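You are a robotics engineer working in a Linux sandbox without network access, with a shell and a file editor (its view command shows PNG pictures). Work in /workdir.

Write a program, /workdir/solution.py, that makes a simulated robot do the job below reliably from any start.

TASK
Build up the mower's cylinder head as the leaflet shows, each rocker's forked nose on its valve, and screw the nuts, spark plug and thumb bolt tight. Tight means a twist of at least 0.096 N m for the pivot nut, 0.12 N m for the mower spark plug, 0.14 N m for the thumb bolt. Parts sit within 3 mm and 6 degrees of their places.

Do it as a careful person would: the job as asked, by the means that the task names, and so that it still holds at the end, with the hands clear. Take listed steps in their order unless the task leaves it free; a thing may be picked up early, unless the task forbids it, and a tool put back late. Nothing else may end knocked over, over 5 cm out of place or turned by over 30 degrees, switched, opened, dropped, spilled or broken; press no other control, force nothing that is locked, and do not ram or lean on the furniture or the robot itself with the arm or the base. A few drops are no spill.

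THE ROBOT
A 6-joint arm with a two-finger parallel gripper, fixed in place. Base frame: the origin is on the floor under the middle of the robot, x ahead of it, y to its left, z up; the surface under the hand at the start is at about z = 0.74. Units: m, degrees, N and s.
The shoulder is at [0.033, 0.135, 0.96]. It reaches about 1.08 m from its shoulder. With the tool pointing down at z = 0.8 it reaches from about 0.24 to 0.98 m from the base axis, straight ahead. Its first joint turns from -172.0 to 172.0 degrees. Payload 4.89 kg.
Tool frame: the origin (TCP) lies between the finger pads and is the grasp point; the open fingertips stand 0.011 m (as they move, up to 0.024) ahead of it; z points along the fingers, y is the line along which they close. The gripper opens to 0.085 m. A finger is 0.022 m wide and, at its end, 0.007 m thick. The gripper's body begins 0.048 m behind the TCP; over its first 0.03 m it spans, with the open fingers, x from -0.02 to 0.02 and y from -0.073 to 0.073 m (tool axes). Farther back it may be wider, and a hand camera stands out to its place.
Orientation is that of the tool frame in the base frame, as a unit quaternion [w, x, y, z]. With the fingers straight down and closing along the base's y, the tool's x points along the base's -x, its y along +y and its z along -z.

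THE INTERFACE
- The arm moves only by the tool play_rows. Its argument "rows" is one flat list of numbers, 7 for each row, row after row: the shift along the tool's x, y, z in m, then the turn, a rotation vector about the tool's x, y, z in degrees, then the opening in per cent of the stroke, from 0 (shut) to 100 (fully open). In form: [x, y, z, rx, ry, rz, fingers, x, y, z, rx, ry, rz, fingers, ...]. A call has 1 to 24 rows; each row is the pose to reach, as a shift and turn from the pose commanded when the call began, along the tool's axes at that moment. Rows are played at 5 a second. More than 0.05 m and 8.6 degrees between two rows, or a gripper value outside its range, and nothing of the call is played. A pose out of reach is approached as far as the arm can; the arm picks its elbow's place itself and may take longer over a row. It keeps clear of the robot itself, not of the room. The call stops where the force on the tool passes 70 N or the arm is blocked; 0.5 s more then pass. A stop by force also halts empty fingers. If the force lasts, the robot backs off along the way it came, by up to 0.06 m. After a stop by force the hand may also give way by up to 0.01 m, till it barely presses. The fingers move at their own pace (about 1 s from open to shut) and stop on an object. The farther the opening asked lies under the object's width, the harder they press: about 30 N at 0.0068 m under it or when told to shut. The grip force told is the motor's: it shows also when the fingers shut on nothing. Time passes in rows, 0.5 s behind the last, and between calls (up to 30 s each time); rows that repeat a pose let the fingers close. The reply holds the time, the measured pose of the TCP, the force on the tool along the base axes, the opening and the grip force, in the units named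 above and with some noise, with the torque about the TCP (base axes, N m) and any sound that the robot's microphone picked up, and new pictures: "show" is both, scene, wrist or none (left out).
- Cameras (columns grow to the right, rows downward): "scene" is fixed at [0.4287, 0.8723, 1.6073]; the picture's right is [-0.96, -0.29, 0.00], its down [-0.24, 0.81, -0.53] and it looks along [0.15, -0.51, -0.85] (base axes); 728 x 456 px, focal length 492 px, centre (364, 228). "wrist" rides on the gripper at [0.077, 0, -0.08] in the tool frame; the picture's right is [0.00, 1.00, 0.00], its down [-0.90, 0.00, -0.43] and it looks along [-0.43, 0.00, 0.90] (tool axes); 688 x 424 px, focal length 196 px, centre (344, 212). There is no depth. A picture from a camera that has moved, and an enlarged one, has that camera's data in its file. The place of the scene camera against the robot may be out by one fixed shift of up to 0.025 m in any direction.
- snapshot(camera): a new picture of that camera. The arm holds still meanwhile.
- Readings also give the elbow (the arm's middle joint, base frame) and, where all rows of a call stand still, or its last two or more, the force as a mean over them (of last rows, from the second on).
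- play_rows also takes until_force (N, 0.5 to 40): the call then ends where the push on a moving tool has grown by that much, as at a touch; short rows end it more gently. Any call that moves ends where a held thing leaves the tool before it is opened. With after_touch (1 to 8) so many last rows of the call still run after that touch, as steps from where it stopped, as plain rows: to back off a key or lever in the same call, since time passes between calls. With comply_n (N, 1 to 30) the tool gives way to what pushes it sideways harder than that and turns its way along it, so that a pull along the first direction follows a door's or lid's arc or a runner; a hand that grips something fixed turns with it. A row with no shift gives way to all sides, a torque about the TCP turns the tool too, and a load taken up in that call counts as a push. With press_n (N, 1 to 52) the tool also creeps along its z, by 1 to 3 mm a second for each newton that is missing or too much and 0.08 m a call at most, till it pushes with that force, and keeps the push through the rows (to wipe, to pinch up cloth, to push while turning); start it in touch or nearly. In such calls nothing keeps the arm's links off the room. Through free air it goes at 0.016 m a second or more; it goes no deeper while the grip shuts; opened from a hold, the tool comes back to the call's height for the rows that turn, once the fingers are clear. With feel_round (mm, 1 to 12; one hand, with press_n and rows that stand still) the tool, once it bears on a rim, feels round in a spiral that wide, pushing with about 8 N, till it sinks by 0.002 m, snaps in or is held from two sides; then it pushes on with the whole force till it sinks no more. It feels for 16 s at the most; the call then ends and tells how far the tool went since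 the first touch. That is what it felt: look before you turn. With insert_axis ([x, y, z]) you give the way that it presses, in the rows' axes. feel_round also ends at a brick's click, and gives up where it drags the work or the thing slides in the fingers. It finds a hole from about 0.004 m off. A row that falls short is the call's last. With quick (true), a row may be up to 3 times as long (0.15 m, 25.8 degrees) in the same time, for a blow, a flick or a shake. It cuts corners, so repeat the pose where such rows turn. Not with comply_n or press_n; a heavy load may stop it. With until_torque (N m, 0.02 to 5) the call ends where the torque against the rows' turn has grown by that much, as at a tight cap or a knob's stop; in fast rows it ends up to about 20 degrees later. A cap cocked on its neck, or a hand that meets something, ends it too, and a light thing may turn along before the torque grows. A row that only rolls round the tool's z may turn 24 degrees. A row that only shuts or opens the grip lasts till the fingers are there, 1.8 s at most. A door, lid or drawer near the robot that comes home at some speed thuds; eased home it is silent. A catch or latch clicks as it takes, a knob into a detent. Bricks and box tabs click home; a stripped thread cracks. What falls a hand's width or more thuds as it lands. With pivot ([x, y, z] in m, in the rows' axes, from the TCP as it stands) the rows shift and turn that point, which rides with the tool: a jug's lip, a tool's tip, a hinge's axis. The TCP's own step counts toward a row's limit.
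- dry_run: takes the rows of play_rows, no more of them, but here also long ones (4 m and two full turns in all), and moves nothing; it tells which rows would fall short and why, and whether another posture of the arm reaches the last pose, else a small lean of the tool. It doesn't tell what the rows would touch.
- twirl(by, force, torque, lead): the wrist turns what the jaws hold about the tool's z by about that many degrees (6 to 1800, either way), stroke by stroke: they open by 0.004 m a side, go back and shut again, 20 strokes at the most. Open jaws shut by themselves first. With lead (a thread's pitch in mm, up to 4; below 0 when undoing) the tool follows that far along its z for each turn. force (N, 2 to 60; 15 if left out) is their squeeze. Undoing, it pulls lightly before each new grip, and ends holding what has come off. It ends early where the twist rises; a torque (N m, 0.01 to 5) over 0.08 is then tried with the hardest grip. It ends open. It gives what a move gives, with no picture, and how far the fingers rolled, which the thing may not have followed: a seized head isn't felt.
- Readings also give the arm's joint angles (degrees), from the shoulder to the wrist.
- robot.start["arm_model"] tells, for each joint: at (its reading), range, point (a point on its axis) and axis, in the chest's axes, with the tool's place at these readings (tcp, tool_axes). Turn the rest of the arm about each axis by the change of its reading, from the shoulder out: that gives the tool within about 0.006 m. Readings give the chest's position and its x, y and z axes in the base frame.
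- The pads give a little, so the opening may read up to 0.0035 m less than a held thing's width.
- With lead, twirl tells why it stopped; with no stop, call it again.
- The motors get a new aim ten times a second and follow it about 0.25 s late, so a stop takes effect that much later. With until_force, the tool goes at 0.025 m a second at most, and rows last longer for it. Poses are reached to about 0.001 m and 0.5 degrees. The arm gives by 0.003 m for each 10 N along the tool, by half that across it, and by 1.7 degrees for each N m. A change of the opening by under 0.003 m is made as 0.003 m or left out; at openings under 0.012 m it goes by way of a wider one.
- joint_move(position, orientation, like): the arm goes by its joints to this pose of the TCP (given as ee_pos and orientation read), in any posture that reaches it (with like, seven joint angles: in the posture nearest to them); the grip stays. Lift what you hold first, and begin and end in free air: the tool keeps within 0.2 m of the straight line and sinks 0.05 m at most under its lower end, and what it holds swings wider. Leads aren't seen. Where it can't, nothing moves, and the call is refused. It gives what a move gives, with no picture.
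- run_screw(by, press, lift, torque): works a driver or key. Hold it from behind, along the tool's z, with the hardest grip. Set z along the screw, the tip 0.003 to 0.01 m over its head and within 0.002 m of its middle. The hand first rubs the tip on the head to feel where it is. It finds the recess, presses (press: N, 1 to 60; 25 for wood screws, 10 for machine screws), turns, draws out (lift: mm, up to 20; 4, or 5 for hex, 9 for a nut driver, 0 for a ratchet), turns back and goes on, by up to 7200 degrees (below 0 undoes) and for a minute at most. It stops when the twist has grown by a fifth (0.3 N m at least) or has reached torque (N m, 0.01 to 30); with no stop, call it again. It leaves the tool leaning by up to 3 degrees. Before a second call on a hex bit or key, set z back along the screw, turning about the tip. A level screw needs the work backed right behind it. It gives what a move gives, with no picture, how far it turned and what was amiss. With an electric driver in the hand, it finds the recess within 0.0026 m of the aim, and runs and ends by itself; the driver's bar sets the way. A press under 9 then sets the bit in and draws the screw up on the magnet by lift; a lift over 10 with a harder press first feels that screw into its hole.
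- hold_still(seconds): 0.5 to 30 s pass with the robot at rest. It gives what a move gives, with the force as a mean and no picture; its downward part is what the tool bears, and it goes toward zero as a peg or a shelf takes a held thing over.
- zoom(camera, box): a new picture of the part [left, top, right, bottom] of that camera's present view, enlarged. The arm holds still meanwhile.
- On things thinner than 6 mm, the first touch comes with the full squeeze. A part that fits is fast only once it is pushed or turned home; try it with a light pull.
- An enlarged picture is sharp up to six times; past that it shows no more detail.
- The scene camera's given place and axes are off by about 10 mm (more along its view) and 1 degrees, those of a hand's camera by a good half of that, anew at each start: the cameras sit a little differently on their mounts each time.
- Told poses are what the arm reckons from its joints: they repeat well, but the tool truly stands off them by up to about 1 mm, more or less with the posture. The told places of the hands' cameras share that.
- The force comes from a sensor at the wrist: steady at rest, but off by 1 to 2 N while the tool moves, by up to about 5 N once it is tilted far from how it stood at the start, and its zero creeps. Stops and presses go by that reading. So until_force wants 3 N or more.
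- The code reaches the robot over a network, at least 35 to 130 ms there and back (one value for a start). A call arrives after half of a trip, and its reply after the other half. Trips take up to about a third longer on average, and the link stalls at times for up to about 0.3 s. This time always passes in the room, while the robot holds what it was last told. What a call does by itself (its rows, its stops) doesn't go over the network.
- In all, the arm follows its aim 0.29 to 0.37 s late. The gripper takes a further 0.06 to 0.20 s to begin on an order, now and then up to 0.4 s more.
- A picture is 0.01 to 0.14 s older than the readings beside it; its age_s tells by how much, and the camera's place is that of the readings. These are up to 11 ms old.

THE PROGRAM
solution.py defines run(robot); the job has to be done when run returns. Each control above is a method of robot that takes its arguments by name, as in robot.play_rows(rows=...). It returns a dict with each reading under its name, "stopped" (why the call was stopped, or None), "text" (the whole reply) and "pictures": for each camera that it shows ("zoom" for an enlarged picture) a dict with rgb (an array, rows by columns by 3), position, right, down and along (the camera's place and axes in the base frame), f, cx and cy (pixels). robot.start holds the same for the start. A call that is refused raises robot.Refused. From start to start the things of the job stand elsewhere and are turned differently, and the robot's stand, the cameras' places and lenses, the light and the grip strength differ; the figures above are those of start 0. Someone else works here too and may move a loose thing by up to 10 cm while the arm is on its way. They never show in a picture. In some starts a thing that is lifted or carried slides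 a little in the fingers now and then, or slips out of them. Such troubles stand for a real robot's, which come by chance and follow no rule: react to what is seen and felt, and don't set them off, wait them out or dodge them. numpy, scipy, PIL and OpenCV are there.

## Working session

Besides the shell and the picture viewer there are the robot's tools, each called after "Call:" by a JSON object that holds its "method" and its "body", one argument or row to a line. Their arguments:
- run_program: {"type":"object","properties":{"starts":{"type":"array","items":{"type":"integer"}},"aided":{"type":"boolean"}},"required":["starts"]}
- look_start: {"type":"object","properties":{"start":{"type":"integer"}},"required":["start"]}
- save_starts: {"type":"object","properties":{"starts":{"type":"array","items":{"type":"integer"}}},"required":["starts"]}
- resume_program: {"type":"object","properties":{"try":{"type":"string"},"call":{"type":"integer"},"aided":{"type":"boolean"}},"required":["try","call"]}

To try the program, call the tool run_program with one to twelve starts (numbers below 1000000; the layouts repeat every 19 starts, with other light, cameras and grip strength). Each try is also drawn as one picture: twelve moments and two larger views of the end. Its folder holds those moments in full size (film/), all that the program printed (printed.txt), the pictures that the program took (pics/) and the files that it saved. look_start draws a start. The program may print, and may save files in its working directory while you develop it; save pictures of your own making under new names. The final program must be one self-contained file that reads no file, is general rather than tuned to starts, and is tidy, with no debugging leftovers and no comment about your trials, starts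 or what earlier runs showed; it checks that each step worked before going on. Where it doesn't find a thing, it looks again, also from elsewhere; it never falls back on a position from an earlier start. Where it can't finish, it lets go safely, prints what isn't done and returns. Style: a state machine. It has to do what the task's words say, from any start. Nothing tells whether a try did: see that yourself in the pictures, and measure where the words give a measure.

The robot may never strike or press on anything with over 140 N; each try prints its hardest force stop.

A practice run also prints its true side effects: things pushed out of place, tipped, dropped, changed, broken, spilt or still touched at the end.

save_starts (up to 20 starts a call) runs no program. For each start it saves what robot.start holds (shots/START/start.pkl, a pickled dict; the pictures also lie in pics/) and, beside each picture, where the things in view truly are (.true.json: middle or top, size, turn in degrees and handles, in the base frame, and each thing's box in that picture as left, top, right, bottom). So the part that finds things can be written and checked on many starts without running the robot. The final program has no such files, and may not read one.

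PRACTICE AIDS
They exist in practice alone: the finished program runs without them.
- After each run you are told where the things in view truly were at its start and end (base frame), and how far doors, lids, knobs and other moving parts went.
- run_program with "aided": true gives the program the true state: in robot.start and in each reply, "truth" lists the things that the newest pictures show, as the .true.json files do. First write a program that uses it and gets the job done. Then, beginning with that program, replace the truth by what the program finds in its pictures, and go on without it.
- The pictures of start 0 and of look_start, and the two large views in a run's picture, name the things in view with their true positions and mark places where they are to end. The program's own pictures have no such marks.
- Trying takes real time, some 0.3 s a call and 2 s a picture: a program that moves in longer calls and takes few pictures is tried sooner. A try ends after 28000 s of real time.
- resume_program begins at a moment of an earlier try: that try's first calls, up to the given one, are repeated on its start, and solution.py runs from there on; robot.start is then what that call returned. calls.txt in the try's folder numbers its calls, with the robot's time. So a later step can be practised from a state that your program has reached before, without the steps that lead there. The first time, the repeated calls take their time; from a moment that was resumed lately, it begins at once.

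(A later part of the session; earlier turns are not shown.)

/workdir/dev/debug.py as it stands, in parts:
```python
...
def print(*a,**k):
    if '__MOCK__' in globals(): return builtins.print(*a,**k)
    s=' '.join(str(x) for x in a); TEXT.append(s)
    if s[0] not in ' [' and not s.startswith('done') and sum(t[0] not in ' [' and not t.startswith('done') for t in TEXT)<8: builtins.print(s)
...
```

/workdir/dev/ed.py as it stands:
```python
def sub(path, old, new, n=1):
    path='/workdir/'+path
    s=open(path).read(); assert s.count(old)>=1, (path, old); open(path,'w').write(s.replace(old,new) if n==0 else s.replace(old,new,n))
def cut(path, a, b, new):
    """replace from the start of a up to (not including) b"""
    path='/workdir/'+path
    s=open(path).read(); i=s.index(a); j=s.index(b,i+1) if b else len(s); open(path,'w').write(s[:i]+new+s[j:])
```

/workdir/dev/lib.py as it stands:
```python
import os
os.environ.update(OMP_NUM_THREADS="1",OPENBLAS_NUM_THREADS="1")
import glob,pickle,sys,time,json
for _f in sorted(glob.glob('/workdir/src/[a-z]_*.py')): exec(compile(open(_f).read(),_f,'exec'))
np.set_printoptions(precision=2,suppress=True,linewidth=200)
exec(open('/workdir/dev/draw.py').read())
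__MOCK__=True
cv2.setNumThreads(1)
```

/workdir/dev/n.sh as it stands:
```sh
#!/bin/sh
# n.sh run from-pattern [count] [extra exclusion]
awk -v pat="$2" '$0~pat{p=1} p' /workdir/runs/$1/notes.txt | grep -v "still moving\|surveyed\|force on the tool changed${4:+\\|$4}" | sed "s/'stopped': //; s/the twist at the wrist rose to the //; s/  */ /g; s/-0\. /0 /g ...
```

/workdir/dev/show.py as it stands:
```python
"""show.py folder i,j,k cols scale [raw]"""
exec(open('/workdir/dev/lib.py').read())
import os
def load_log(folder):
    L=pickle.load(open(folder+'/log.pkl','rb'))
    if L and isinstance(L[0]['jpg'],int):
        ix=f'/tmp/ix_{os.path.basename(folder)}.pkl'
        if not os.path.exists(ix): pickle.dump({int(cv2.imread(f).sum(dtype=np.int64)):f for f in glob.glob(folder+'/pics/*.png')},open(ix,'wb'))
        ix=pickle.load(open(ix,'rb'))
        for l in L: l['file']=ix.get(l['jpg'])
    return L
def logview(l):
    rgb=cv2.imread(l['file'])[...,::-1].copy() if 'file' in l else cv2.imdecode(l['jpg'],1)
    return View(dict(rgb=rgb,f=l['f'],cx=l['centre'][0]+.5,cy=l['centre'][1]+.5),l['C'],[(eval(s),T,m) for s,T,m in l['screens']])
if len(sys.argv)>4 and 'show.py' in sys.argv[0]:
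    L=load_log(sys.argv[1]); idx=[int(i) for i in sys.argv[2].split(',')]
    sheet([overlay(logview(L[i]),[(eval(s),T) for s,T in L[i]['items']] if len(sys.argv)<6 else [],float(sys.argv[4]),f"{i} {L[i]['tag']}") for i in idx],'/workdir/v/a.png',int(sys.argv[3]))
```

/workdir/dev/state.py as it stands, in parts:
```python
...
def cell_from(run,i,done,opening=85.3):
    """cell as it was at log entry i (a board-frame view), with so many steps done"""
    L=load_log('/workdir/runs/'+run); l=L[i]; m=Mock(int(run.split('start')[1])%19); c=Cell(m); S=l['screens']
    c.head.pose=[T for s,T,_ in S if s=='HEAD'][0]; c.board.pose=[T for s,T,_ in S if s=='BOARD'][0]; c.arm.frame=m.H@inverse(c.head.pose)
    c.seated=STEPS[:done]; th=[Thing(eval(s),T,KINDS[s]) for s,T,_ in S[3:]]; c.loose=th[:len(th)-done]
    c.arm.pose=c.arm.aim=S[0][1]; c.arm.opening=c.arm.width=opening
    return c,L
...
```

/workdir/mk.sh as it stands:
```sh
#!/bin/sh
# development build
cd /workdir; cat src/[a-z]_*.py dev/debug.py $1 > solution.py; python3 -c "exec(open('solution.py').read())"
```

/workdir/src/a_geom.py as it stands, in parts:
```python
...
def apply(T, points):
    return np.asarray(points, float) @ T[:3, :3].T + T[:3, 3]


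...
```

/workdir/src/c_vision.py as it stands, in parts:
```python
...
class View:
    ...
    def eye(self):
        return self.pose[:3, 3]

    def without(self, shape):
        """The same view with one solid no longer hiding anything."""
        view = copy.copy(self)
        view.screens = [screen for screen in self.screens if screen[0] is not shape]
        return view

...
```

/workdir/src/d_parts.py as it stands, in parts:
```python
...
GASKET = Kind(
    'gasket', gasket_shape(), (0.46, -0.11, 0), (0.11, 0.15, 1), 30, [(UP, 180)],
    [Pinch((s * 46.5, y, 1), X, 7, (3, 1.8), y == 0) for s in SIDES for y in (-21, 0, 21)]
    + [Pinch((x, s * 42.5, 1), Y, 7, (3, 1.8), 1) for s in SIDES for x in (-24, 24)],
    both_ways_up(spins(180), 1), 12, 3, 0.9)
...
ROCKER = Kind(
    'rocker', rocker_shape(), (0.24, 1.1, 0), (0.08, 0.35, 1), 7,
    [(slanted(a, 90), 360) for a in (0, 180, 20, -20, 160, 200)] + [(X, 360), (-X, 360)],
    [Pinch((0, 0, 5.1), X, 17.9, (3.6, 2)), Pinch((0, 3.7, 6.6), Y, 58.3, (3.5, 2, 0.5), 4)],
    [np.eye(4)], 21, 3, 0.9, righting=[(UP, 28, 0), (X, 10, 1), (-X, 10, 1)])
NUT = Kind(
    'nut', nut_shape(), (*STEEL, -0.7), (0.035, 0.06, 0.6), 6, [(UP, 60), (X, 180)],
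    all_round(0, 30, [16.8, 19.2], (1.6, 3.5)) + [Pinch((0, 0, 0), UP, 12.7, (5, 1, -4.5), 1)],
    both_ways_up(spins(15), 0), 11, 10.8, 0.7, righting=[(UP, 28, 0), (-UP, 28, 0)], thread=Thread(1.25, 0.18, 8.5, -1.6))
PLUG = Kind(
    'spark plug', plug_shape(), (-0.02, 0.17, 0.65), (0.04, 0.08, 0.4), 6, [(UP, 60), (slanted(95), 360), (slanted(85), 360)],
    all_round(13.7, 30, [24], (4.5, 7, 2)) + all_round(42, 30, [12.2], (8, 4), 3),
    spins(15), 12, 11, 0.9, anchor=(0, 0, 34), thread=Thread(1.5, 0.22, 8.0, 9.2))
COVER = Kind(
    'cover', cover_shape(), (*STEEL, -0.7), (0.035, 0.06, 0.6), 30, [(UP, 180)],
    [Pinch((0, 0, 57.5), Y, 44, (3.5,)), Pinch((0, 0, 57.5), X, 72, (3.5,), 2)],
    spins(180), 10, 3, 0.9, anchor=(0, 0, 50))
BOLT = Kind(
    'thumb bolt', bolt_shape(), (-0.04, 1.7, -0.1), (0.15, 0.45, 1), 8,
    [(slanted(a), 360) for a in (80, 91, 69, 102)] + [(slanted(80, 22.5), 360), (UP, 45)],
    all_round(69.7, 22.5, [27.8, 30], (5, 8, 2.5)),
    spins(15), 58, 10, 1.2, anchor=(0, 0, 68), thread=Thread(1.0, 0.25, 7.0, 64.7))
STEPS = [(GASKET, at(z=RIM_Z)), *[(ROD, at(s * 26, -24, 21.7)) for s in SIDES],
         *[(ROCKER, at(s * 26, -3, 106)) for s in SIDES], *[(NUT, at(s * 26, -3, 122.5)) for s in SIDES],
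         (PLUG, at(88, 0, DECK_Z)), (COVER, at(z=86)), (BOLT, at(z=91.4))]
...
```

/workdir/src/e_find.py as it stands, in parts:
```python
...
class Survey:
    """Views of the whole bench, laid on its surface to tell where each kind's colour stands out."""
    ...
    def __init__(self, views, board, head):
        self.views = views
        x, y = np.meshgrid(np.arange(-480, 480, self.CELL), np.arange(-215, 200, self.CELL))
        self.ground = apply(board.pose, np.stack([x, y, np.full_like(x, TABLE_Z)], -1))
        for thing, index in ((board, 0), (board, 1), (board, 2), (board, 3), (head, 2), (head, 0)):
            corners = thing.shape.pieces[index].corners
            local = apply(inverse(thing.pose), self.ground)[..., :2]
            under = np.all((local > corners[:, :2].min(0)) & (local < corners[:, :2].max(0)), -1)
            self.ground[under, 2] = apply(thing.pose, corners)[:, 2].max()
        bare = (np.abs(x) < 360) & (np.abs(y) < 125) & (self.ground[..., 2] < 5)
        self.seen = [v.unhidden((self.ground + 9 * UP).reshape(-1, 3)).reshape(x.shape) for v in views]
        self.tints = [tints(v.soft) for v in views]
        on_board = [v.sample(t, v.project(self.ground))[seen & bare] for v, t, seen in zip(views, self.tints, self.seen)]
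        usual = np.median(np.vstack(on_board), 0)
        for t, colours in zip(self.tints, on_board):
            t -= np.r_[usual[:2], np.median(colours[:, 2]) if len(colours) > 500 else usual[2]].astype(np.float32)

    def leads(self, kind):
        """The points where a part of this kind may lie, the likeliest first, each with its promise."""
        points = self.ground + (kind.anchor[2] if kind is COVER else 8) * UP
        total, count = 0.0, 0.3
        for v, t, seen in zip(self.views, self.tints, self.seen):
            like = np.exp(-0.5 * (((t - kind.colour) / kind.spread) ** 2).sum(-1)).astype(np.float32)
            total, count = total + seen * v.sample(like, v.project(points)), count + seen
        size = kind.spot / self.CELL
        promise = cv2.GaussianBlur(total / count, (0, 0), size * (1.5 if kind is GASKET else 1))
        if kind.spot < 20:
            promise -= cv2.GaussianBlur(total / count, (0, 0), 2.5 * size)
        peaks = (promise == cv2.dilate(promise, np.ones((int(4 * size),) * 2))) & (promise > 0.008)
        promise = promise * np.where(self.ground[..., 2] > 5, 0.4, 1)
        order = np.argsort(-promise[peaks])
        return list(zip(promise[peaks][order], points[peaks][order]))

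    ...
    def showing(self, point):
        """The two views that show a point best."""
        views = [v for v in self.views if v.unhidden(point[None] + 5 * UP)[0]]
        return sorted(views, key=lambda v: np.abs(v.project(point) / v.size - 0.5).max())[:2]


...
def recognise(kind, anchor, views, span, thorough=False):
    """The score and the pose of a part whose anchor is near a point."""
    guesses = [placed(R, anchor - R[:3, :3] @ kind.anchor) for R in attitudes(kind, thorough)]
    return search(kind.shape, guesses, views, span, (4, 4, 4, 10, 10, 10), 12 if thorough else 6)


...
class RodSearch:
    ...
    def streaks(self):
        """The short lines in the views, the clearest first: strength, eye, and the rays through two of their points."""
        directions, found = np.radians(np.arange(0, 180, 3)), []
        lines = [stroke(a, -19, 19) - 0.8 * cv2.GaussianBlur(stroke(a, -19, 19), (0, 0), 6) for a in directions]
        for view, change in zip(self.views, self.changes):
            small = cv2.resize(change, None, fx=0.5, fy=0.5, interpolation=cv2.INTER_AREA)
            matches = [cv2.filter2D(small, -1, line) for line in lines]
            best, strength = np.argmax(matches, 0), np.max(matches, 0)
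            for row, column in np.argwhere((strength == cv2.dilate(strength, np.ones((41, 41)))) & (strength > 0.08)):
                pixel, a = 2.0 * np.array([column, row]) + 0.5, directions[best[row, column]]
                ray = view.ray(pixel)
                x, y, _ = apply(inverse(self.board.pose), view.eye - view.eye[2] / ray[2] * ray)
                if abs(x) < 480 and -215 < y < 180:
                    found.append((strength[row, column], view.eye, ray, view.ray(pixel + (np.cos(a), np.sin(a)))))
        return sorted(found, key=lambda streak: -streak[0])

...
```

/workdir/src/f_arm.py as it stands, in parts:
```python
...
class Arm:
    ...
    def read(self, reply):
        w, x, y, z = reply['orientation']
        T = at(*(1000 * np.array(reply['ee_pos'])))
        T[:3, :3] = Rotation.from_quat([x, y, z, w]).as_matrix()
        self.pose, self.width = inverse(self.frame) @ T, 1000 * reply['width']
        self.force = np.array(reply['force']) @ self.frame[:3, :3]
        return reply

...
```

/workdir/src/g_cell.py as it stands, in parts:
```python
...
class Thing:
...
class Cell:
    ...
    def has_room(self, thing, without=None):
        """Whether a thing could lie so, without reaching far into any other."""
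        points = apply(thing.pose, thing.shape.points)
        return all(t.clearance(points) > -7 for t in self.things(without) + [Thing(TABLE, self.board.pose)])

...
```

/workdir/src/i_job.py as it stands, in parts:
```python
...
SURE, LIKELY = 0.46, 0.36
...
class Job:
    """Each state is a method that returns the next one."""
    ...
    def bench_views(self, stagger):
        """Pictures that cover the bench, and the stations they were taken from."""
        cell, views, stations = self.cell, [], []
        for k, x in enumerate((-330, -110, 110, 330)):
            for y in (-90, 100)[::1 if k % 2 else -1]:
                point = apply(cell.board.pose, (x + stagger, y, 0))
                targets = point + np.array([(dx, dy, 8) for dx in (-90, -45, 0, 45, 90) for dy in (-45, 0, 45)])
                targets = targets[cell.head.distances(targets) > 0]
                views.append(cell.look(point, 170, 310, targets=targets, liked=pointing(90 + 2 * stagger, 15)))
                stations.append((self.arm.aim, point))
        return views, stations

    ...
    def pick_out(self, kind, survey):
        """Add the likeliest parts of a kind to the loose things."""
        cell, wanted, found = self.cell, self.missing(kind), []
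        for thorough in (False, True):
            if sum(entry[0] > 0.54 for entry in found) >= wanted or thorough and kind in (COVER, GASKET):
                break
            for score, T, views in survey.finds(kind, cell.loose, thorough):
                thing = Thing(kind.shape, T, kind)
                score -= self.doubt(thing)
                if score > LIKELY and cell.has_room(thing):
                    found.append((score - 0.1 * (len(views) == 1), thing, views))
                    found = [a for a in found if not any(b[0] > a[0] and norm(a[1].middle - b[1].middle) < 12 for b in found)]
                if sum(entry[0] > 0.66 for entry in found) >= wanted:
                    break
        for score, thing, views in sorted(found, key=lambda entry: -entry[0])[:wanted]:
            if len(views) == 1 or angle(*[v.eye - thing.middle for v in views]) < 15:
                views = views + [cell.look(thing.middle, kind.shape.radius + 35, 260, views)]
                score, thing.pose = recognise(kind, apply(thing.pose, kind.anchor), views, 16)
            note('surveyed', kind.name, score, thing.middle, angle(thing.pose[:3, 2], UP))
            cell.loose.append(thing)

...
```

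```bash
cd /workdir; sh dev/n.sh 014_start69 'choose. thumb' 70; grep -c "^done" runs/014_*/notes.txt | tr '\n' ' '; grep -h "twirl" runs/014_*/notes.txt | grep -o "'stopped': [^,]*" | sort | uniq -c
```

```text
[choose] thumb bolt
 . located thumb bolt 0.75 [410.62 -179.53 -2.45] 80.18 #94
 . truth - mine [0.4 0.5 -0.5] tilt 80 80 yaw -85
 . plan False opening 41.8 up in tool [0.17 0. -0.99] penalty 0.0 askew [0. 0. 0.]
 . last look 0.65 [0.01 -0.2 0.03 -0.06 0 -0.01] #96
 . gripped 27.6 27.8 short 0.78
 . hold 0.71 [-0.23 0.05 -0.23] [0. 0.34 0.01] 0.26 [0.16 14.03 0.15] [-0.8 -0.02 10.61] #97
 . truth - mine [0.3 1.2 -0.5] tilt 80 80 yaw -83
 ! t 1067.6 stopped in row 10: the held thing left the tool; the commanded pose is now the measured one {}
set_down: the arm was stopped on its way
[recover] thumb bolt
[survey] thumb bolt
 . survey #98
[choose] thumb bolt
 . truth - mine [575.4 -89.1 -141.8] tilt 80 0 yaw -16
 . check thumb bolt 0.1 [2.3 1.87 8.96 0.04 -0.22 51.07] None #106
[survey] thumb bolt
 . survey #108
[choose] thumb bolt
 . truth - mine [578.7 -84.6 -142.5] tilt 80 0 yaw 19
 . check thumb bolt 0.08 [-1.35 -2.73 9.88 0.13 0.15 15.94] None #116
[survey] thumb bolt
 . survey #118
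[choose] thumb bolt
 . truth - mine [575.6 -88.5 -141.5] tilt 80 0 yaw -11
 . check thumb bolt 0.1 [2. 1.36 8.62 -0.01 0.11 45.78] None #126
[survey] thumb bolt
 . survey #128
[choose] thumb bolt
 . truth - mine [577.3 -87.9 -139.7] tilt 80 0 yaw 31
 . check thumb bolt 0.09 [0.6 0.35 7.13 -0.16 -0.29 3.88] None #136
[survey] thumb bolt
 . survey #138
[choose] thumb bolt
 . truth - mine [575.6 -89. -141.3] tilt 80 0 yaw -10
 . check thumb bolt 0.11 [2.27 1.75 8.59 -0.02 -0.37 45.26] None #146
[survey] thumb bolt
 . survey #148
[choose] thumb bolt
 . truth - mine [579.5 -85.1 -141.5] tilt 80 0 yaw 18
 . check thumb bolt 0.09 [-1.91 -2.48 8.97 -0.03 0.01 17. ] None #156
[survey] thumb bolt
 . survey #158
[choose] thumb bolt
 . truth - mine [576.5 -90. -143.7] tilt 80 0 yaw 24
 . check thumb bolt 0.1 [1.02 2.5 10.88 -0.18 0.03 11.27] None #166
[survey] thumb bolt
 . survey #168
[choose] thumb bolt
 . truth - mine [577.4 -87.5 -140.4] tilt 80 0 yaw 25
 . check thumb bolt 0.08 [0.49 -0.1 7.92 -0.3 0.03 10.24] None #176
[survey] thumb bolt
 . survey #178
[choose] thumb bolt
 . truth - mine [576. -89.3 -142.6] tilt 80 0 yaw -15
 . check thumb bolt 0.1 [1.54 2.1 9.8 0.15 -0.13 50.2 ] None #186
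[survey] thumb bolt
 . survey #188
[choose] thumb bolt
 . truth - mine [579.8 -84.9 -141.4] tilt 80 0 yaw 17
 . check thumb bolt 0.09 [-2.16 -2.45 8.76 0.08 0 17.99] None #196
[survey] thumb bolt
 . survey #198
[choose] thumb bolt
 . truth - mine [576.2 -89.3 -142.3] tilt 80 0 yaw -17
 . check thumb bolt 0.1 [1.56 2.04 9.71 0.08 -0.06 51.86] None #206
[survey] thumb bolt
 . survey #208
[choose] thumb bolt
 . truth - mine [580.7 -86.7 -133.4] tilt 80 1 yaw 35
runs/014_start57/notes.txt:10 runs/014_start58/notes.txt:10 runs/014_start59/notes.txt:10 runs/014_start60/notes.txt:10 runs/014_start66/notes.txt:10 runs/014_start67/notes.txt:10 runs/014_start68/notes.txt:10 runs/014_start69/notes.txt:9      31 'stopped': 'the twist at the wrist rose to the torque asked for'
     54 'stopped': None
```

View /workdir/runs/014_start69/film.png

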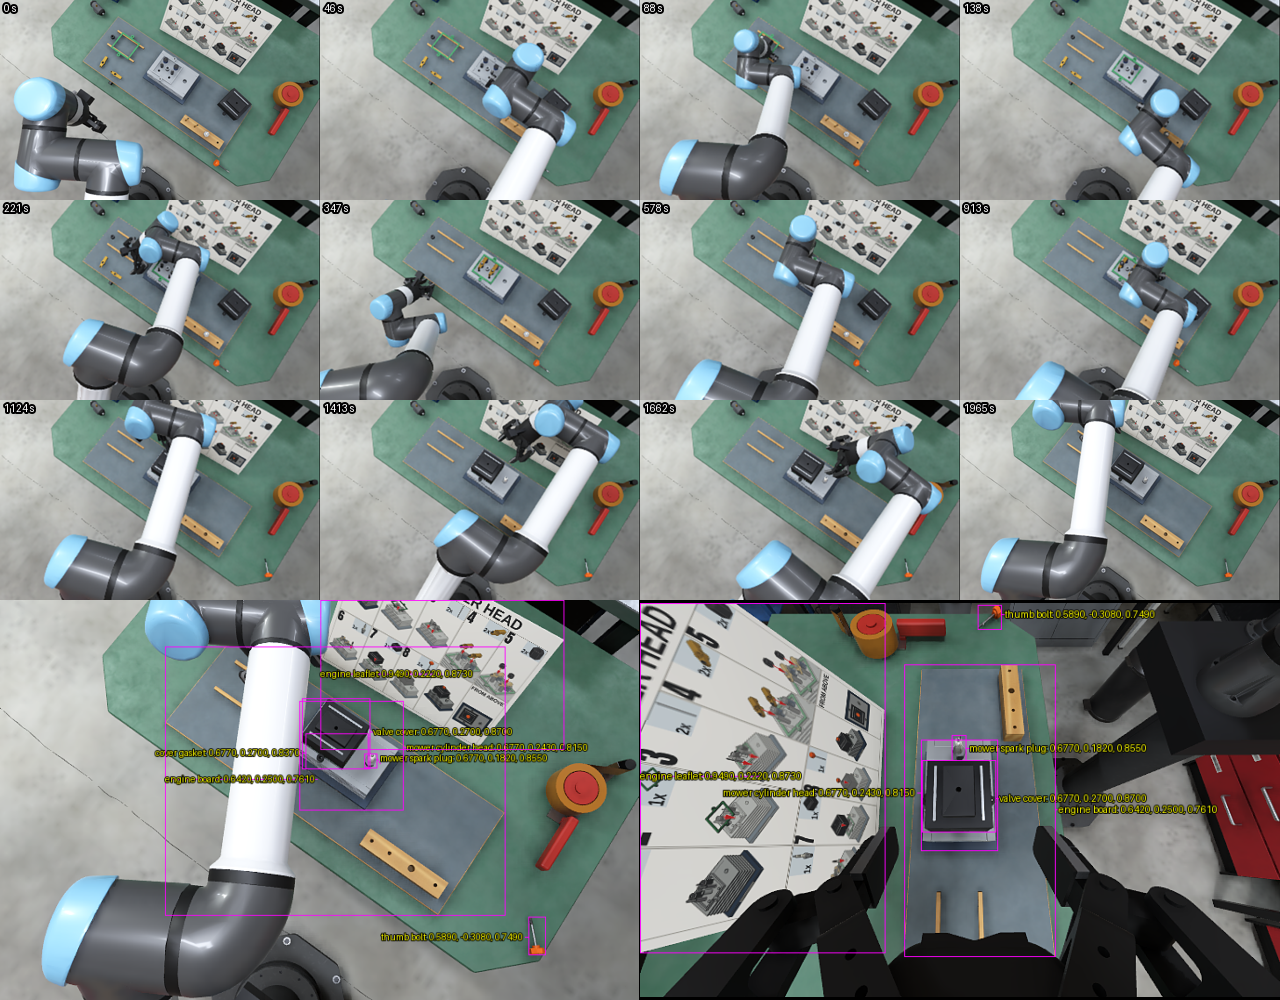

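```bash
cd /workdir && grep -B9 -A16 "did not close" runs/014_start57/notes.txt | grep -v "surveyed [rtcs]" | cut -c1-170; for s in 58 67 68; do echo == $s; grep -E "^\[|^[a-z_]+: [^gprnsc]|^[a-z_]+: the|plan False|in store|surveyed rod|sighted|check.*None" runs/014_start$s/notes.txt | cut -c1-110 | tr '\n' ';' | sed 's/  */ /g; s/\[choose\]/>/g' | cut -c1-1100; echo; done
```

```text
  .     truth - mine [ 0.6 -0.3 -1.1] tilt 0 1 yaw 0
  . check rocker 0.7 [-0.2   0.52  0.08 -0.01 -1.03 -0.23] 0.08 #52
done: rocker
[choose] nut
  . located nut 0.7 [-33.72 141.78  -2.71] 90.04 #54
  .     truth - mine [ 0.7  0.2 -1.3] tilt 90 90 yaw -95
  . plan False opening 26.7 up in tool [ 0.03  0.14 -0.99] penalty 2.4 askew [0.18 7.99 0.45]
  . last look 0.67 [ 0.   -0.16  0.07  0.02 -0.    0.  ] #56
  . gripped 0.0 12.7 short 0.6
pick: the fingers did not close on the nut
[recover] nut
[survey] nut
  . survey #57
  . surveyed nut 0.79 [-120.41 -110.43    6.95] 3.41
  . surveyed nut 0.65 [-33.6  140.5   -2.39] 88.5
[choose] nut
  . located nut 0.71 [-33.36 141.12  -2.73] 89.23 #65
  .     truth - mine [ 0.4 -0.1 -0.3] tilt 90 89 yaw 75
  . plan False opening 26.7 up in tool [-0.1  -0.15 -0.98] penalty 2.4 askew [-0.31  7.98  0.49]
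  . last look 0.59 [-0.01  0.09 -0.1   0.06  0.    0.  ] #67
  . gripped 13.2 12.7 short 0.02
  . hold 0.38 [-0.03  0.05  0.05] [-0.24 -0.   -0.16] 0.52 [-0.75 -7.95  1.39] [-4.57  0.05  4.38] #68
  .     truth - mine [-4.1  1.6  2.7] tilt 90 82 yaw 25
  . set down -1.96 up in tool [-0.09  0.   -1.  ] up in part [ 0.99 -0.11  0.13]
== 58
[survey] gasket;> gasket;> push rod;> push rod;> rocker; . plan False opening 72.3 up in tool [-0.6 0.04 -0.8 ] penalty 6.4 askew [0. 0. 0.];pick: the rocker slipped out;[recover] rocker;[survey] rocker;> rocker; . plan False opening 72.3 up in tool [-0.38 -0.08 -0.92] penalty 4.7 askew [0. 0. 0.];> rocker;> nut; . plan False opening 26.7 up in tool [ 0.02 -0. -1. ] penalty 2.4 askew [0. 0. 0.]; . plan False opening 33.2 up in tool [ 0.49 0.02 -0.87] penalty 1.5 askew [0. 0. 0.];> nut; . plan False opening 33.2 up in tool [ 0.61 0.01 -0.79] penalty 1.5 askew [0. 0. 0.];> spark plug;> cover;> thumb bolt; . plan False opening 41.8 up in tool [ 0.3 -0. -0.95] penalty 0.0 askew [0. 0. 0.];done: thumb bolt;> ;[finish] ;

== 67
[survey] gasket;> gasket;insert: the arm was stopped on its way;[recover] gasket;[survey] gasket; . in store gasket 0.33 [ 2.76 6.33 -8.81];> gasket;> push rod;> push rod;> rocker;> rocker;> nut; . plan False opening 30.8 up in tool [ 0.13 -0. -0.99] penalty 0.0 askew [0. 0. 0.];> nut; . plan False opening 30.8 up in tool [ 0.61 0. -0.79] penalty 1.0 askew [0. 0. 0.];insert: the arm was stopped on its way;[recover] nut;[survey] nut;> nut;> spark plug;> cover;> thumb bolt;done: thumb bolt;> ;[finish] ;

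== 68
[survey] gasket;> gasket;> push rod;> push rod;> rocker;> rocker;insert: the arm was stopped on its way;[recover] rocker; . check rocker 0.12 [ 0.74 0.06 -0.04 -0.93 -0.55 0.52] None #49;[survey] rocker;> rocker;> nut;> nut;> spark plug;> cover;insert: the cover slipped out;[recover] cover;> thumb bolt;done: thumb bolt;> ;[finish] ;
```

```bash
cd /workdir && python3 - <<'EOF'
exec(open('/workdir/dev/ed.py').read())
sub('src/e_find.py',"np.arange(-480, 480, self.CELL), np.arange(-215, 200, self.CELL)","np.arange(-640, 640, self.CELL), np.arange(-240, 200, self.CELL)")
sub('src/e_find.py',"        bare = (np.abs(x) < 360)","        self.odds = np.where((self.ground[..., 2] > 5) | (np.abs(x) > 480) | (y < -215), 0.4, 1)\n        bare = (np.abs(x) < 360)")
sub('src/e_find.py',"        promise = promise * np.where(self.ground[..., 2] > 5, 0.4, 1)\n","        promise = promise * self.odds\n")
sub('src/e_find.py',"if abs(x) < 480 and -215 < y < 180:","if abs(x) < 620 and -215 < y < 180:")
sub('src/i_job.py',"for k, x in enumerate((-330, -110, 110, 330)):","for k, x in enumerate((-440, -150, 150, 440) if stagger else (-330, -110, 110, 330)):")
EOF
cat > dev/t_survey.py <<'EOF'
"""t_survey.py run:k[:done] : rerun pick_out on logged survey k"""
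exec(open('/workdir/dev/state.py').read())
for a in sys.argv[1:]:
    run,k,done=a.split(':'); L=load_log('/workdir/runs/'+run); idx=[i for i,l in enumerate(L) if l['tag'].startswith('survey')][8*int(k):8*int(k)+8]
    c,_=cell_from(run,idx[0],int(done)); j=Job.__new__(Job); j.cell=c; j.steps=STEPS[int(done):]; j.false_leads=[]; vs=[logview(L[i]) for i in idx]
    c.look=lambda *a,**k: (print('  (extra look)'),a[3][0])[1]
    t=time.time(); S=Survey([v.without(COVER.shape) for v in vs],c.board,c.head)
    for kind in (COVER, GASKET, BOLT, ROCKER, PLUG, NUT): j.pick_out(kind,S)
    print(a,round(time.time()-t),'s')
EOF
timeout 500 python3 dev/t_survey.py 014_start69:1:9 014_start69:2:9 014_start69:0:0 014_start60:0:0; python3 dev/show.py runs/014_start69 98,99,104,105 4 0.6 raw
```

```text
014_start69:1:9 16 s
014_start69:2:9 16 s
  . surveyed cover 0.84 [303.21  68.02  32.73] 0.26
  . surveyed thumb bolt 0.69 [ 410.5  -180.56   -1.97] 80.51
  . surveyed rocker 0.81 [-195.99 -117.22    5.73] 1.65
  . surveyed rocker 0.78 [-278.02 -102.86    6.45] 2.62
  . surveyed nut 0.78 [-316.9    18.38    5.17] 1.34
  . surveyed nut 0.76 [-195.49 -160.36   -3.26] 93.2
014_start69:0:0 3 s
  . surveyed cover 0.8 [300.23 124.39  31.99] 0.39
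  (extra look)
  . surveyed thumb bolt 0.58 [356.3  -67.1   -7.65] 88.79
  . surveyed rocker 0.76 [-169.73  141.36    4.95] 5.17
  . surveyed rocker 0.68 [-403.72   25.86    0.81] 18.96
  . surveyed nut 0.78 [122.3    6.45   5.89] 2.75
  . surveyed nut 0.68 [-357.61 -112.78    5.61] 1.68
014_start60:0:0 20 s
```

View /workdir/v/a.png

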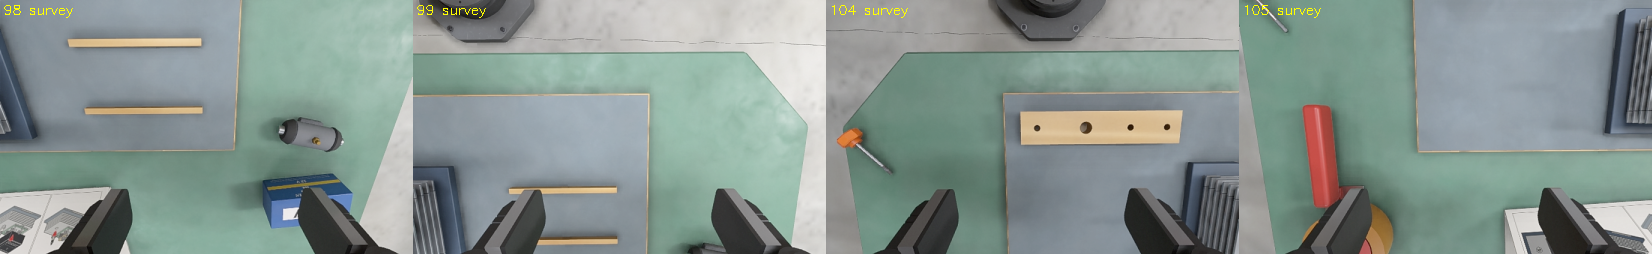

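```bash
cd /workdir && cat > /tmp/t.py <<'EOF'
exec(open('/workdir/dev/state.py').read())
run='014_start69'; L=load_log('/workdir/runs/'+run)
for k in (1,2,4):
    idx=[i for i,l in enumerate(L) if l['tag'].startswith('survey')][8*k:8*k+8]; c,_=cell_from(run,idx[0],9); vs=[logview(L[i]) for i in idx]
    S=Survey([v.without(COVER.shape) for v in vs],c.board,c.head)
    for p,pt in S.leads(BOLT)[:5]:
        v=S.showing(pt); sc,T=recognise(BOLT,pt,v,12) if v else (0,np.eye(4))
        print(k,round(p,3),pt.round(),len(v),round(sc,2),apply(T,BOLT.anchor).round(),c.has_room(Thing(BOLT.shape,T)))
EOF
python3 /tmp/t.py
```

```text
1 0.122 [591. -97.  -4.] 1 0.51 [590. -96.  -4.] False
1 0.014 [ 271. -111.   38.] 2 0.25 [ 270. -115.   26.] False
1 0.013 [-299.   52.    8.] 2 0.27 [-303.   53.    1.] True
1 0.012 [ 331. -114.   38.] 2 0.28 [ 340. -114.   23.] False
1 0.011 [ 218. -111.   38.] 2 0.2 [ 218. -113.   17.] False
2 0.019 [466. 176.  -4.] 1 0.28 [478. 179.  -4.] False
2 0.018 [ 173. -106.   38.] 2 0.32 [ 169. -116.   23.] False
2 0.015 [ 341. -111.   38.] 2 0.32 [ 340. -116.   24.] False
2 0.014 [ 276. -109.   38.] 2 0.26 [ 271. -116.   27.] False
2 0.012 [ 221. -111.   38.] 2 0.24 [ 218. -113.   16.] False
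4 0.088 [591. -97.  -4.] 1 0.65 [588. -97.  -1.] True
4 0.016 [ 173. -106.   38.] 2 0.34 [ 168. -116.   22.] False
4 0.015 [ 243. -111.   38.] 2 0.56 [ 252. -115.   20.] False
4 0.014 [-302.   52.    8.] 2 0.25 [-309.   53.    1.] True
4 0.012 [ 336. -109.   38.] 2 0.49 [ 340. -114.   22.] False
```

```bash
cd /workdir && python3 - <<'EOF'
exec(open('/workdir/dev/ed.py').read())
sub('src/i_job.py',"if score > LIKELY and cell.has_room(thing):","if score > LIKELY and (len(views) == 1 or cell.has_room(thing)):")
EOF
timeout 500 python3 dev/t_survey.py 014_start69:1:9 014_start69:0:0 014_start60:0:0 014_start57:0:0 014_start58:0:0 014_start67:0:0 | grep -v rocker; sh mk.sh
```

```text
  (extra look)
  . surveyed thumb bolt 0.52 [572.07 -73.2  -13.3 ] 72.32
014_start69:1:9 18 s
  . surveyed cover 0.84 [303.21  68.02  32.73] 0.26
  . surveyed thumb bolt 0.69 [ 410.5  -180.56   -1.97] 80.51
  . surveyed nut 0.78 [-316.9    18.38    5.17] 1.34
  . surveyed nut 0.76 [-195.49 -160.36   -3.26] 93.2
014_start69:0:0 3 s
  . surveyed cover 0.8 [300.23 124.39  31.99] 0.39
  (extra look)
  . surveyed thumb bolt 0.58 [355.85 -67.23  -5.35] 90.28
  . surveyed nut 0.78 [122.3    6.45   5.89] 2.75
  . surveyed nut 0.68 [-357.61 -112.78    5.61] 1.68
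014_start60:0:0 19 s
  . surveyed cover 0.8 [283.35  -9.86  32.5 ] 0.13
  . surveyed thumb bolt 0.6 [ 164.12 -137.64    6.32] 95.35
  . surveyed nut 0.79 [-120.42 -110.7     7.09] 2.94
  . surveyed nut 0.66 [-33.97 141.28  -2.77] 88.84
014_start57:0:0 7 s
  . surveyed cover 0.8 [270.66  80.73  31.42] 0.26
  . surveyed thumb bolt 0.6 [137.01   6.4    8.54] 79.52
  . surveyed nut 0.69 [ -28.25 -133.93   -3.62] 92.19
  . surveyed nut 0.6 [-150.86  162.3    -3.76] 88.22
014_start58:0:0 7 s
  . surveyed cover 0.84 [289.48  75.    32.42] 0.45
  . surveyed thumb bolt 0.56 [ 332.67 -127.95    9.54] 79.85
  (extra look)
  . surveyed nut 0.78 [-142.6  -151.36   -4.95] 1.81
  . surveyed nut 0.75 [-53.42 -73.94   6.48] 0.81
014_start67:0:0 7 s
```

Call:
{"method": "run_program", "body": {
  "starts": [70,71,72,73,74,75,88,83],
  "aided": true
}}

```text
start 70: the program ran to its end; ended at 1348 s after 495 calls; force stops 0; side effects: none; picture: runs/015_start70/film.png
truly, at the start (base frame, m): cover gasket middle [0.727, 0.45, 0.762], turned -90.0 degrees; push rod middle [0.604, 0.035, 0.799], turned -90.0 degrees; rocker arm middle [0.646, 0.536, 0.758], turned 58.0 degrees; push rod middle [0.604, -0.011, 0.799], turned -90.0 degrees; rocker arm middle [0.733, 0.56, 0.758], turned -130.0 degrees; valve cover middle [0.71, -0.022, 0.784], turned 52.0 degrees; pivot nut middle [0.806, 0.339, 0.758], turned 167.0 degrees; pivot nut middle [0.537, 0.569, 0.748], turned 84.0 degrees; mower spark plug middle [0.602, -0.065, 0.806], turned -90.0 degrees; thumb bolt middle [0.646, -0.165, 0.755], turned 35.0 degrees; mower cylinder head middle [0.727, 0.192, 0.815], turned -90.0 degrees; engine board middle [0.692, 0.2, 0.761], turned -90.0 degrees
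truly, at the end (base frame, m): cover gasket middle [0.727, 0.22, 0.837], turned -90.0 degrees; valve cover middle [0.727, 0.221, 0.87], turned -90.0 degrees; mower spark plug middle [0.727, 0.132, 0.855], turned 0.0 degrees; thumb bolt middle [0.727, 0.22, 0.882], turned 28.0 degrees; mower cylinder head middle [0.727, 0.193, 0.815], turned -90.0 degrees; engine board middle [0.692, 0.2, 0.761], turned -90.0 degrees; engine leaflet middle [0.956, 0.112, 0.873], turned -91.0 degrees

start 71: the program ran to its end; ended at 1750 s after 802 calls; force stops 0; side effects: none; picture: runs/015_start71/film.png
truly, at the start (base frame, m): cover gasket middle [0.827, 0.55, 0.762], turned -90.0 degrees; push rod middle [0.704, 0.135, 0.799], turned -90.0 degrees; rocker arm middle [0.677, 0.62, 0.758], turned 111.0 degrees; push rod middle [0.704, 0.089, 0.799], turned -90.0 degrees; rocker arm middle [0.723, 0.474, 0.758], turned 166.0 degrees; valve cover middle [0.851, -0.031, 0.784], turned 179.0 degrees; pivot nut middle [0.678, 0.382, 0.758], turned 91.0 degrees; pivot nut middle [0.869, 0.442, 0.758], turned 54.0 degrees; mower spark plug middle [0.702, 0.035, 0.806], turned -90.0 degrees; thumb bolt middle [0.669, -0.034, 0.762], turned -80.0 degrees
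truly, at the end (base frame, m): cover gasket middle [0.827, 0.319, 0.837], turned -90.0 degrees; valve cover middle [0.827, 0.319, 0.87], turned 90.0 degrees; mower spark plug middle [0.827, 0.232, 0.855], turned 36.0 degrees; thumb bolt middle [0.669, -0.036, 0.761], turned -4.0 degrees; mower cylinder head middle [0.827, 0.292, 0.815], turned -90.0 degrees; red tape gun middle [1.015, -0.175, 0.769], turned 0.0 degrees; engine board middle [0.792, 0.3, 0.761], turned -90.0 degrees
pick: the fingers did not close on the thumb bolt
locate: no way to take the thumb bolt
locate: no way to take the thumb bolt
locate: no way to take the thumb bolt
locate: no way to take the thumb bolt
locate: no way to take the thumb bolt
locate: no way to take the thumb bolt

start 72: the program ran to its end; ended at 1392 s after 536 calls; force stops 0; side effects: none; picture: runs/015_start72/film.png
truly, at the start (base frame, m): cover gasket middle [0.727, 0.6, 0.762], turned -90.0 degrees; push rod middle [0.604, 0.185, 0.799], turned -90.0 degrees; rocker arm middle [0.75, 0.701, 0.758], turned 147.0 degrees; push rod middle [0.604, 0.139, 0.799], turned -90.0 degrees; rocker arm middle [0.583, 0.635, 0.758], turned -174.0 degrees; valve cover middle [0.758, 0.123, 0.784], turned -167.0 degrees; pivot nut middle [0.543, 0.484, 0.748], turned -164.0 degrees; pivot nut middle [0.68, 0.707, 0.758], turned 166.0 degrees; mower spark plug middle [0.602, 0.085, 0.806], turned -90.0 degrees; thumb bolt middle [0.757, -0.008, 0.755], turned 179.0 degrees
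truly, at the end (base frame, m): cover gasket middle [0.727, 0.369, 0.837], turned -90.0 degrees; valve cover middle [0.727, 0.369, 0.87], turned 90.0 degrees; mower spark plug middle [0.727, 0.282, 0.855], turned 60.0 degrees; thumb bolt middle [0.727, 0.37, 0.882], turned 159.0 degrees; mower cylinder head middle [0.727, 0.342, 0.815], turned -90.0 degrees; engine board middle [0.692, 0.35, 0.761], turned -90.0 degrees; engine leaflet middle [1.001, 0.342, 0.873], turned -81.0 degrees

start 73: the program ran to its end; ended at 1386 s after 502 calls; force stops 0; side effects: none; picture: runs/015_start73/film.png
truly, at the start (base frame, m): cover gasket middle [0.727, 0.55, 0.762], turned -90.0 degrees; push rod middle [0.604, 0.135, 0.799], turned -90.0 degrees; rocker arm middle [0.771, 0.436, 0.758], turned -121.0 degrees; push rod middle [0.604, 0.089, 0.799], turned -90.0 degrees; rocker arm middle [0.597, 0.414, 0.758], turned -8.0 degrees; valve cover middle [0.749, -0.01, 0.784], turned -93.0 degrees; pivot nut middle [0.601, 0.627, 0.758], turned 70.0 degrees; pivot nut middle [0.538, 0.595, 0.748], turned -10.0 degrees; mower spark plug middle [0.602, 0.035, 0.806], turned -90.0 degrees; thumb bolt middle [0.558, 0.246, 0.755], turned 150.0 degrees; mower cylinder head middle [0.727, 0.292, 0.815], turned -90.0 degrees; engine board middle [0.692, 0.3, 0.761], turned -90.0 degrees
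truly, at the end (base frame, m): cover gasket middle [0.727, 0.32, 0.837], turned -90.0 degrees; valve cover middle [0.727, 0.32, 0.87], turned 90.0 degrees; mower spark plug middle [0.727, 0.232, 0.855], turned 49.0 degrees; thumb bolt middle [0.727, 0.32, 0.882], turned 69.0 degrees; mower cylinder head middle [0.727, 0.292, 0.815], turned -90.0 degrees; engine leaflet middle [0.975, 0.289, 0.873], turned -83.0 degrees; engine board middle [0.692, 0.3, 0.761], turned -90.0 degrees

start 74: the program ran to its end; ended at 1626 s after 732 calls; force stops 0; side effects: none; picture: runs/015_start74/film.png
truly, at the start (base frame, m): cover gasket middle [0.727, 0.55, 0.762], turned -90.0 degrees; push rod middle [0.604, 0.135, 0.799], turned -90.0 degrees; rocker arm middle [0.605, 0.362, 0.758], turned 60.0 degrees; push rod middle [0.604, 0.089, 0.799], turned -90.0 degrees; rocker arm middle [0.557, 0.535, 0.758], turned -163.0 degrees; valve cover middle [0.694, 0.099, 0.784], turned 179.0 degrees; pivot nut middle [0.647, 0.652, 0.758], turned -32.0 degrees; pivot nut middle [0.778, 0.439, 0.758], turned -137.0 degrees; mower spark plug middle [0.602, 0.035, 0.806], turned -90.0 degrees; thumb bolt middle [0.787, 0.144, 0.762], turned 106.0 degrees; mower cylinder head middle [0.727, 0.292, 0.815], turned -90.0 degrees; engine board middle [0.692, 0.3, 0.761], turned -90.0 degrees
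truly, at the end (base frame, m): cover gasket middle [0.726, 0.321, 0.837], turned -90.0 degrees; rocker arm middle [0.727, 0.347, 0.864], turned -90.0 degrees; rocker arm middle [0.728, 0.294, 0.864], turned -90.0 degrees; valve cover middle [0.694, 0.099, 0.784], turned 179.0 degrees; pivot nut middle [0.724, 0.346, 0.874], turned 142.0 degrees; mower spark plug middle [0.602, 0.035, 0.806], turned -90.0 degrees; thumb bolt middle [0.79, 0.145, 0.761], turned 42.0 degrees; brake cylinder middle [0.802, 0.77, 0.763], turned -102.0 degrees; ignition coil box middle [0.902, 0.775, 0.767], turned -84.0 degrees
pick: the nut slipped out
locate: the nut is not where it was
insert: the arm was stopped on its way
locate: the nut is not where it was
locate: the nut is not where it was
locate: the nut is not where it was
locate: the nut is not where it was

start 75: the program ran to its end; ended at 1407 s after 501 calls; force stops 0; side effects: none; picture: runs/015_start75/film.png
truly, at the start (base frame, m): cover gasket middle [0.677, 0.55, 0.762], turned -90.0 degrees; push rod middle [0.554, 0.135, 0.799], turned -90.0 degrees; rocker arm middle [0.6, 0.663, 0.758], turned 81.0 degrees; push rod middle [0.554, 0.089, 0.799], turned -90.0 degrees; rocker arm middle [0.524, 0.626, 0.758], turned -15.0 degrees; valve cover middle [0.745, -0.021, 0.784], turned 84.0 degrees; pivot nut middle [0.495, 0.518, 0.748], turned -90.0 degrees; pivot nut middle [0.682, 0.649, 0.758], turned 46.0 degrees; mower spark plug middle [0.552, 0.035, 0.806], turned -90.0 degrees; thumb bolt middle [0.567, 0.188, 0.762], turned -16.0 degrees; mower cylinder head middle [0.677, 0.292, 0.815], turned -90.0 degrees; engine board middle [0.642, 0.3, 0.761], turned -90.0 degrees
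truly, at the end (base frame, m): cover gasket middle [0.676, 0.32, 0.837], turned 90.0 degrees; valve cover middle [0.677, 0.32, 0.87], turned 90.0 degrees; mower spark plug middle [0.677, 0.232, 0.855], turned 14.0 degrees; thumb bolt middle [0.677, 0.32, 0.882], turned 69.0 degrees; mower cylinder head middle [0.677, 0.292, 0.815], turned -90.0 degrees; engine board middle [0.642, 0.3, 0.761], turned -90.0 degrees; engine leaflet middle [0.914, 0.414, 0.873], turned -92.0 degrees
locate: the rocker is not where it was

start 88: the program ran to its end; ended at 1503 s after 552 calls; force stops 0; side effects: none; picture: runs/015_start88/film.png
truly, at the start (base frame, m): cover gasket middle [0.677, 0.5, 0.762], turned -90.0 degrees; push rod middle [0.554, 0.085, 0.799], turned -90.0 degrees; rocker arm middle [0.558, 0.536, 0.758], turned -85.0 degrees; push rod middle [0.554, 0.039, 0.799], turned -90.0 degrees; rocker arm middle [0.543, 0.454, 0.758], turned -178.0 degrees; valve cover middle [0.729, -0.045, 0.784], turned -100.0 degrees; pivot nut middle [0.5, 0.454, 0.748], turned 9.0 degrees; pivot nut middle [0.678, 0.575, 0.758], turned 53.0 degrees; mower spark plug middle [0.552, -0.015, 0.806], turned -90.0 degrees; thumb bolt middle [0.481, -0.153, 0.749], turned -176.0 degrees
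truly, at the end (base frame, m): cover gasket middle [0.652, 0.455, 0.758], turned -99.0 degrees; valve cover middle [0.677, 0.27, 0.868], turned -90.0 degrees; mower spark plug middle [0.677, 0.182, 0.855], turned 60.0 degrees; thumb bolt middle [0.677, 0.27, 0.879], turned -57.0 degrees; mower cylinder head middle [0.677, 0.242, 0.815], turned -90.0 degrees; engine board middle [0.642, 0.25, 0.761], turned -90.0 degrees; engine leaflet middle [0.949, 0.222, 0.873], turned -87.0 degrees
insert: the arm was stopped on its way
pick: the nut slipped out

start 83: the program ran to its end; ended at 1561 s after 598 calls; force stops 0; side effects: none; picture: runs/015_start83/film.png
truly, at the start (base frame, m): cover gasket middle [0.656, -0.443, 0.762], turned -135.0 degrees; push rod middle [0.275, -0.65, 0.799], turned -135.0 degrees; rocker arm middle [0.647, -0.268, 0.758], turned 161.0 degrees; push rod middle [0.243, -0.682, 0.799], turned -135.0 degrees; rocker arm middle [0.436, -0.51, 0.758], turned 127.0 degrees; valve cover middle [0.268, -0.879, 0.784], turned -44.0 degrees; pivot nut middle [0.61, -0.556, 0.758], turned -125.0 degrees; pivot nut middle [0.526, -0.424, 0.758], turned 58.0 degrees; mower spark plug middle [0.203, -0.719, 0.806], turned -135.0 degrees; thumb bolt middle [0.34, -0.814, 0.762], turned 146.0 degrees
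truly, at the end (base frame, m): cover gasket middle [0.493, -0.606, 0.837], turned -135.0 degrees; valve cover middle [0.494, -0.606, 0.87], turned 45.0 degrees; mower spark plug middle [0.431, -0.668, 0.855], turned -42.0 degrees; thumb bolt middle [0.493, -0.606, 0.882], turned -6.0 degrees; mower cylinder head middle [0.474, -0.625, 0.815], turned -135.0 degrees; engine board middle [0.454, -0.595, 0.761], turned -135.0 degrees; engine leaflet middle [0.694, -0.779, 0.873], turned -125.0 degrees
locate: the rocker is not where it was
pick: the nut slipped out
pick: the nut slipped out
```

```bash
cd /workdir; sh dev/n.sh 015_start88 'choose. gasket' 18; echo; sh dev/n.sh 015_start71 'choose. thumb' 16; echo; sh dev/n.sh 015_start74 'done: nut' 64 'last look\|hold\|head\|gripped'
```

```text
[choose] gasket
 . located gasket 0.82 [-253.79 17.53 10.54] 0.06 #9
 . truth - mine [-0.2 -0.5 -0.5] tilt 0 0 yaw 0
 . plan True opening 21 up in tool [-0.26 0. -0.97] penalty 0.7 askew [0. 0. 0.]
 . last look 0.82 [0.1 -0.18 0.05 0. 0 -0.03] #11
 . gripped 6.9 7 short -0.59
 . hold 0.83 [-0.04 -0.09 -0.06] [0.31 -0.1 0.01] 0.84 [0.01 -0.07 -0.05] [0.41 -0.16 -0.1 ] #12
 . truth - mine [-0.5 0.2 -1. ] tilt 0 0 yaw 0
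 ! t 93.6 stopped in row 6: the held thing left the tool; the commanded pose is now the measured one {}
insert: the arm was stopped on its way
[recover] gasket
 . truth - mine [-185.8 -25.3 -80.2] tilt 6 2 yaw -9
 . check gasket 0.46 [0.29 0.13 0.78 -0.71 -1.71 -0.21] 0.78 #13
done: gasket
[choose] push rod
 . located push rod 0.64 [162.35 -105.6 47.04] 2.38 #15
 . truth - mine [-1.3 -0.4 0 ] tilt 3 2 yaw 0
 . plan True opening 20 up in tool [0.04 0. -1. ] penalty 0.0 askew [0. 0. 0.]

[choose] thumb bolt
 . located thumb bolt 0.64 [316.74 -132.47 9.11] 80.44 #94
 . truth - mine [-0.7 -0.5 -0.1] tilt 80 80 yaw 64
 . plan True opening 44 up in tool [0.08 0.37 -0.93] penalty 3.9 askew [0.52 15.87 -1.94]
 . last look 0.64 [0.05 -0.29 -0.28 -0.08 0. -0.01] #96
 . gripped 22.3 30 short 0.67
pick: the fingers did not close on the thumb bolt
[recover] thumb bolt
[survey] thumb bolt
 . survey #97
[choose] thumb bolt
 . located thumb bolt 0.67 [317.17 -134.26 9.43] 80.16 #105
 . truth - mine [-1.2 0.3 -0.4] tilt 80 80 yaw 71
locate: no way to take the thumb bolt
[recover] thumb bolt
[survey] thumb bolt

done: nut
[choose] nut
 . located nut 0.75 [-339.7 -31.07 6.49] 1.14 #81
 . truth - mine [-0.2 0.1 -0.5] tilt 0 0 yaw 61
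 . plan True opening 30.8 up in tool [0 0 -1.] penalty 0.0 askew [0. 0. 0.]
 . located nut 0.21 [-347.55 -33.81 4.51] 113.61 #84
locate: the nut is not where it was
[recover] nut
[survey] nut
 . survey #86
[choose] nut
 . located nut 0.64 [-257.14 -47. 6.58] 1.15 #94
 . truth - mine [0.2 1.1 -0.5] tilt 0 0 yaw 0
 . plan True opening 30.8 up in tool [0. 0 -1.] penalty 0.0 askew [0. 0. 0.]
 . truth - mine [-0.1 0.2 -0.6] tilt 0 1 yaw 0
 ! t 811.5 stopped in row 11: the held thing left the tool; the commanded pose is now the measured one {}
insert: the arm was stopped on its way
[recover] nut
 . truth - mine [-52.9 0.8 5.9] tilt 180 0 yaw -172
 . check nut 0.29 [0.79 -0.51 -6.19 -0.12 -0.32 43.9 ] None #98
[survey] nut
 . survey #100
[choose] nut
 . located nut 0.27 [-443.26 111.95 10.5 ] 78.6 #108
locate: the nut is not where it was
[recover] nut
[survey] nut
 . survey #110
[choose] nut
 . located nut 0.33 [22.93 -21.2 6.93] 94.35 #118
locate: the nut is not where it was
[recover] nut
[survey] nut
 . survey #120
[choose] nut
 . located nut 0.3 [-425.34 123.09 3.48] 92.03 #128
locate: the nut is not where it was
[recover] nut
[survey] nut
 . survey #130
[choose] nut
 . located nut 0.28 [-428.42 122.56 11.3 ] 71.37 #138
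locate: the nut is not where it was
[recover] nut
[survey] nut
 . survey #140
[choose] nut
 . located nut 0.27 [-440.24 114.17 21.28] 70.44 #148
locate: the nut is not where it was
[recover] nut
[survey] nut
 . survey #150
[choose] nut
 . located nut 0.28 [-427.36 120.72 14.75] 70.86 #158
locate: the nut is not where it was
[recover] nut
[survey] nut
 . survey #160
[choose] nut
 . located nut 0.29 [-426.55 125.21 -1.77] 98.38 #168
locate: the nut is not where it was
[recover] nut
[survey] nut
 . survey #170
```

```bash
cd /workdir && python3 dev/show.py runs/015_start88 13,14 2 0.7; cp v/a.png v/b.png; python3 dev/show.py runs/015_start71 94,95 2 0.7; cp v/a.png v/c.png; python3 dev/show.py runs/015_start74 98,99 2 0.7 raw; python3 -c "
import cv2,numpy as np
a,b,c=[cv2.imread('v/%s.png'%n) for n in 'bca']; cv2.imwrite('v/a.png',np.vstack([a,b,c]))"
```

```text
(no output)
```

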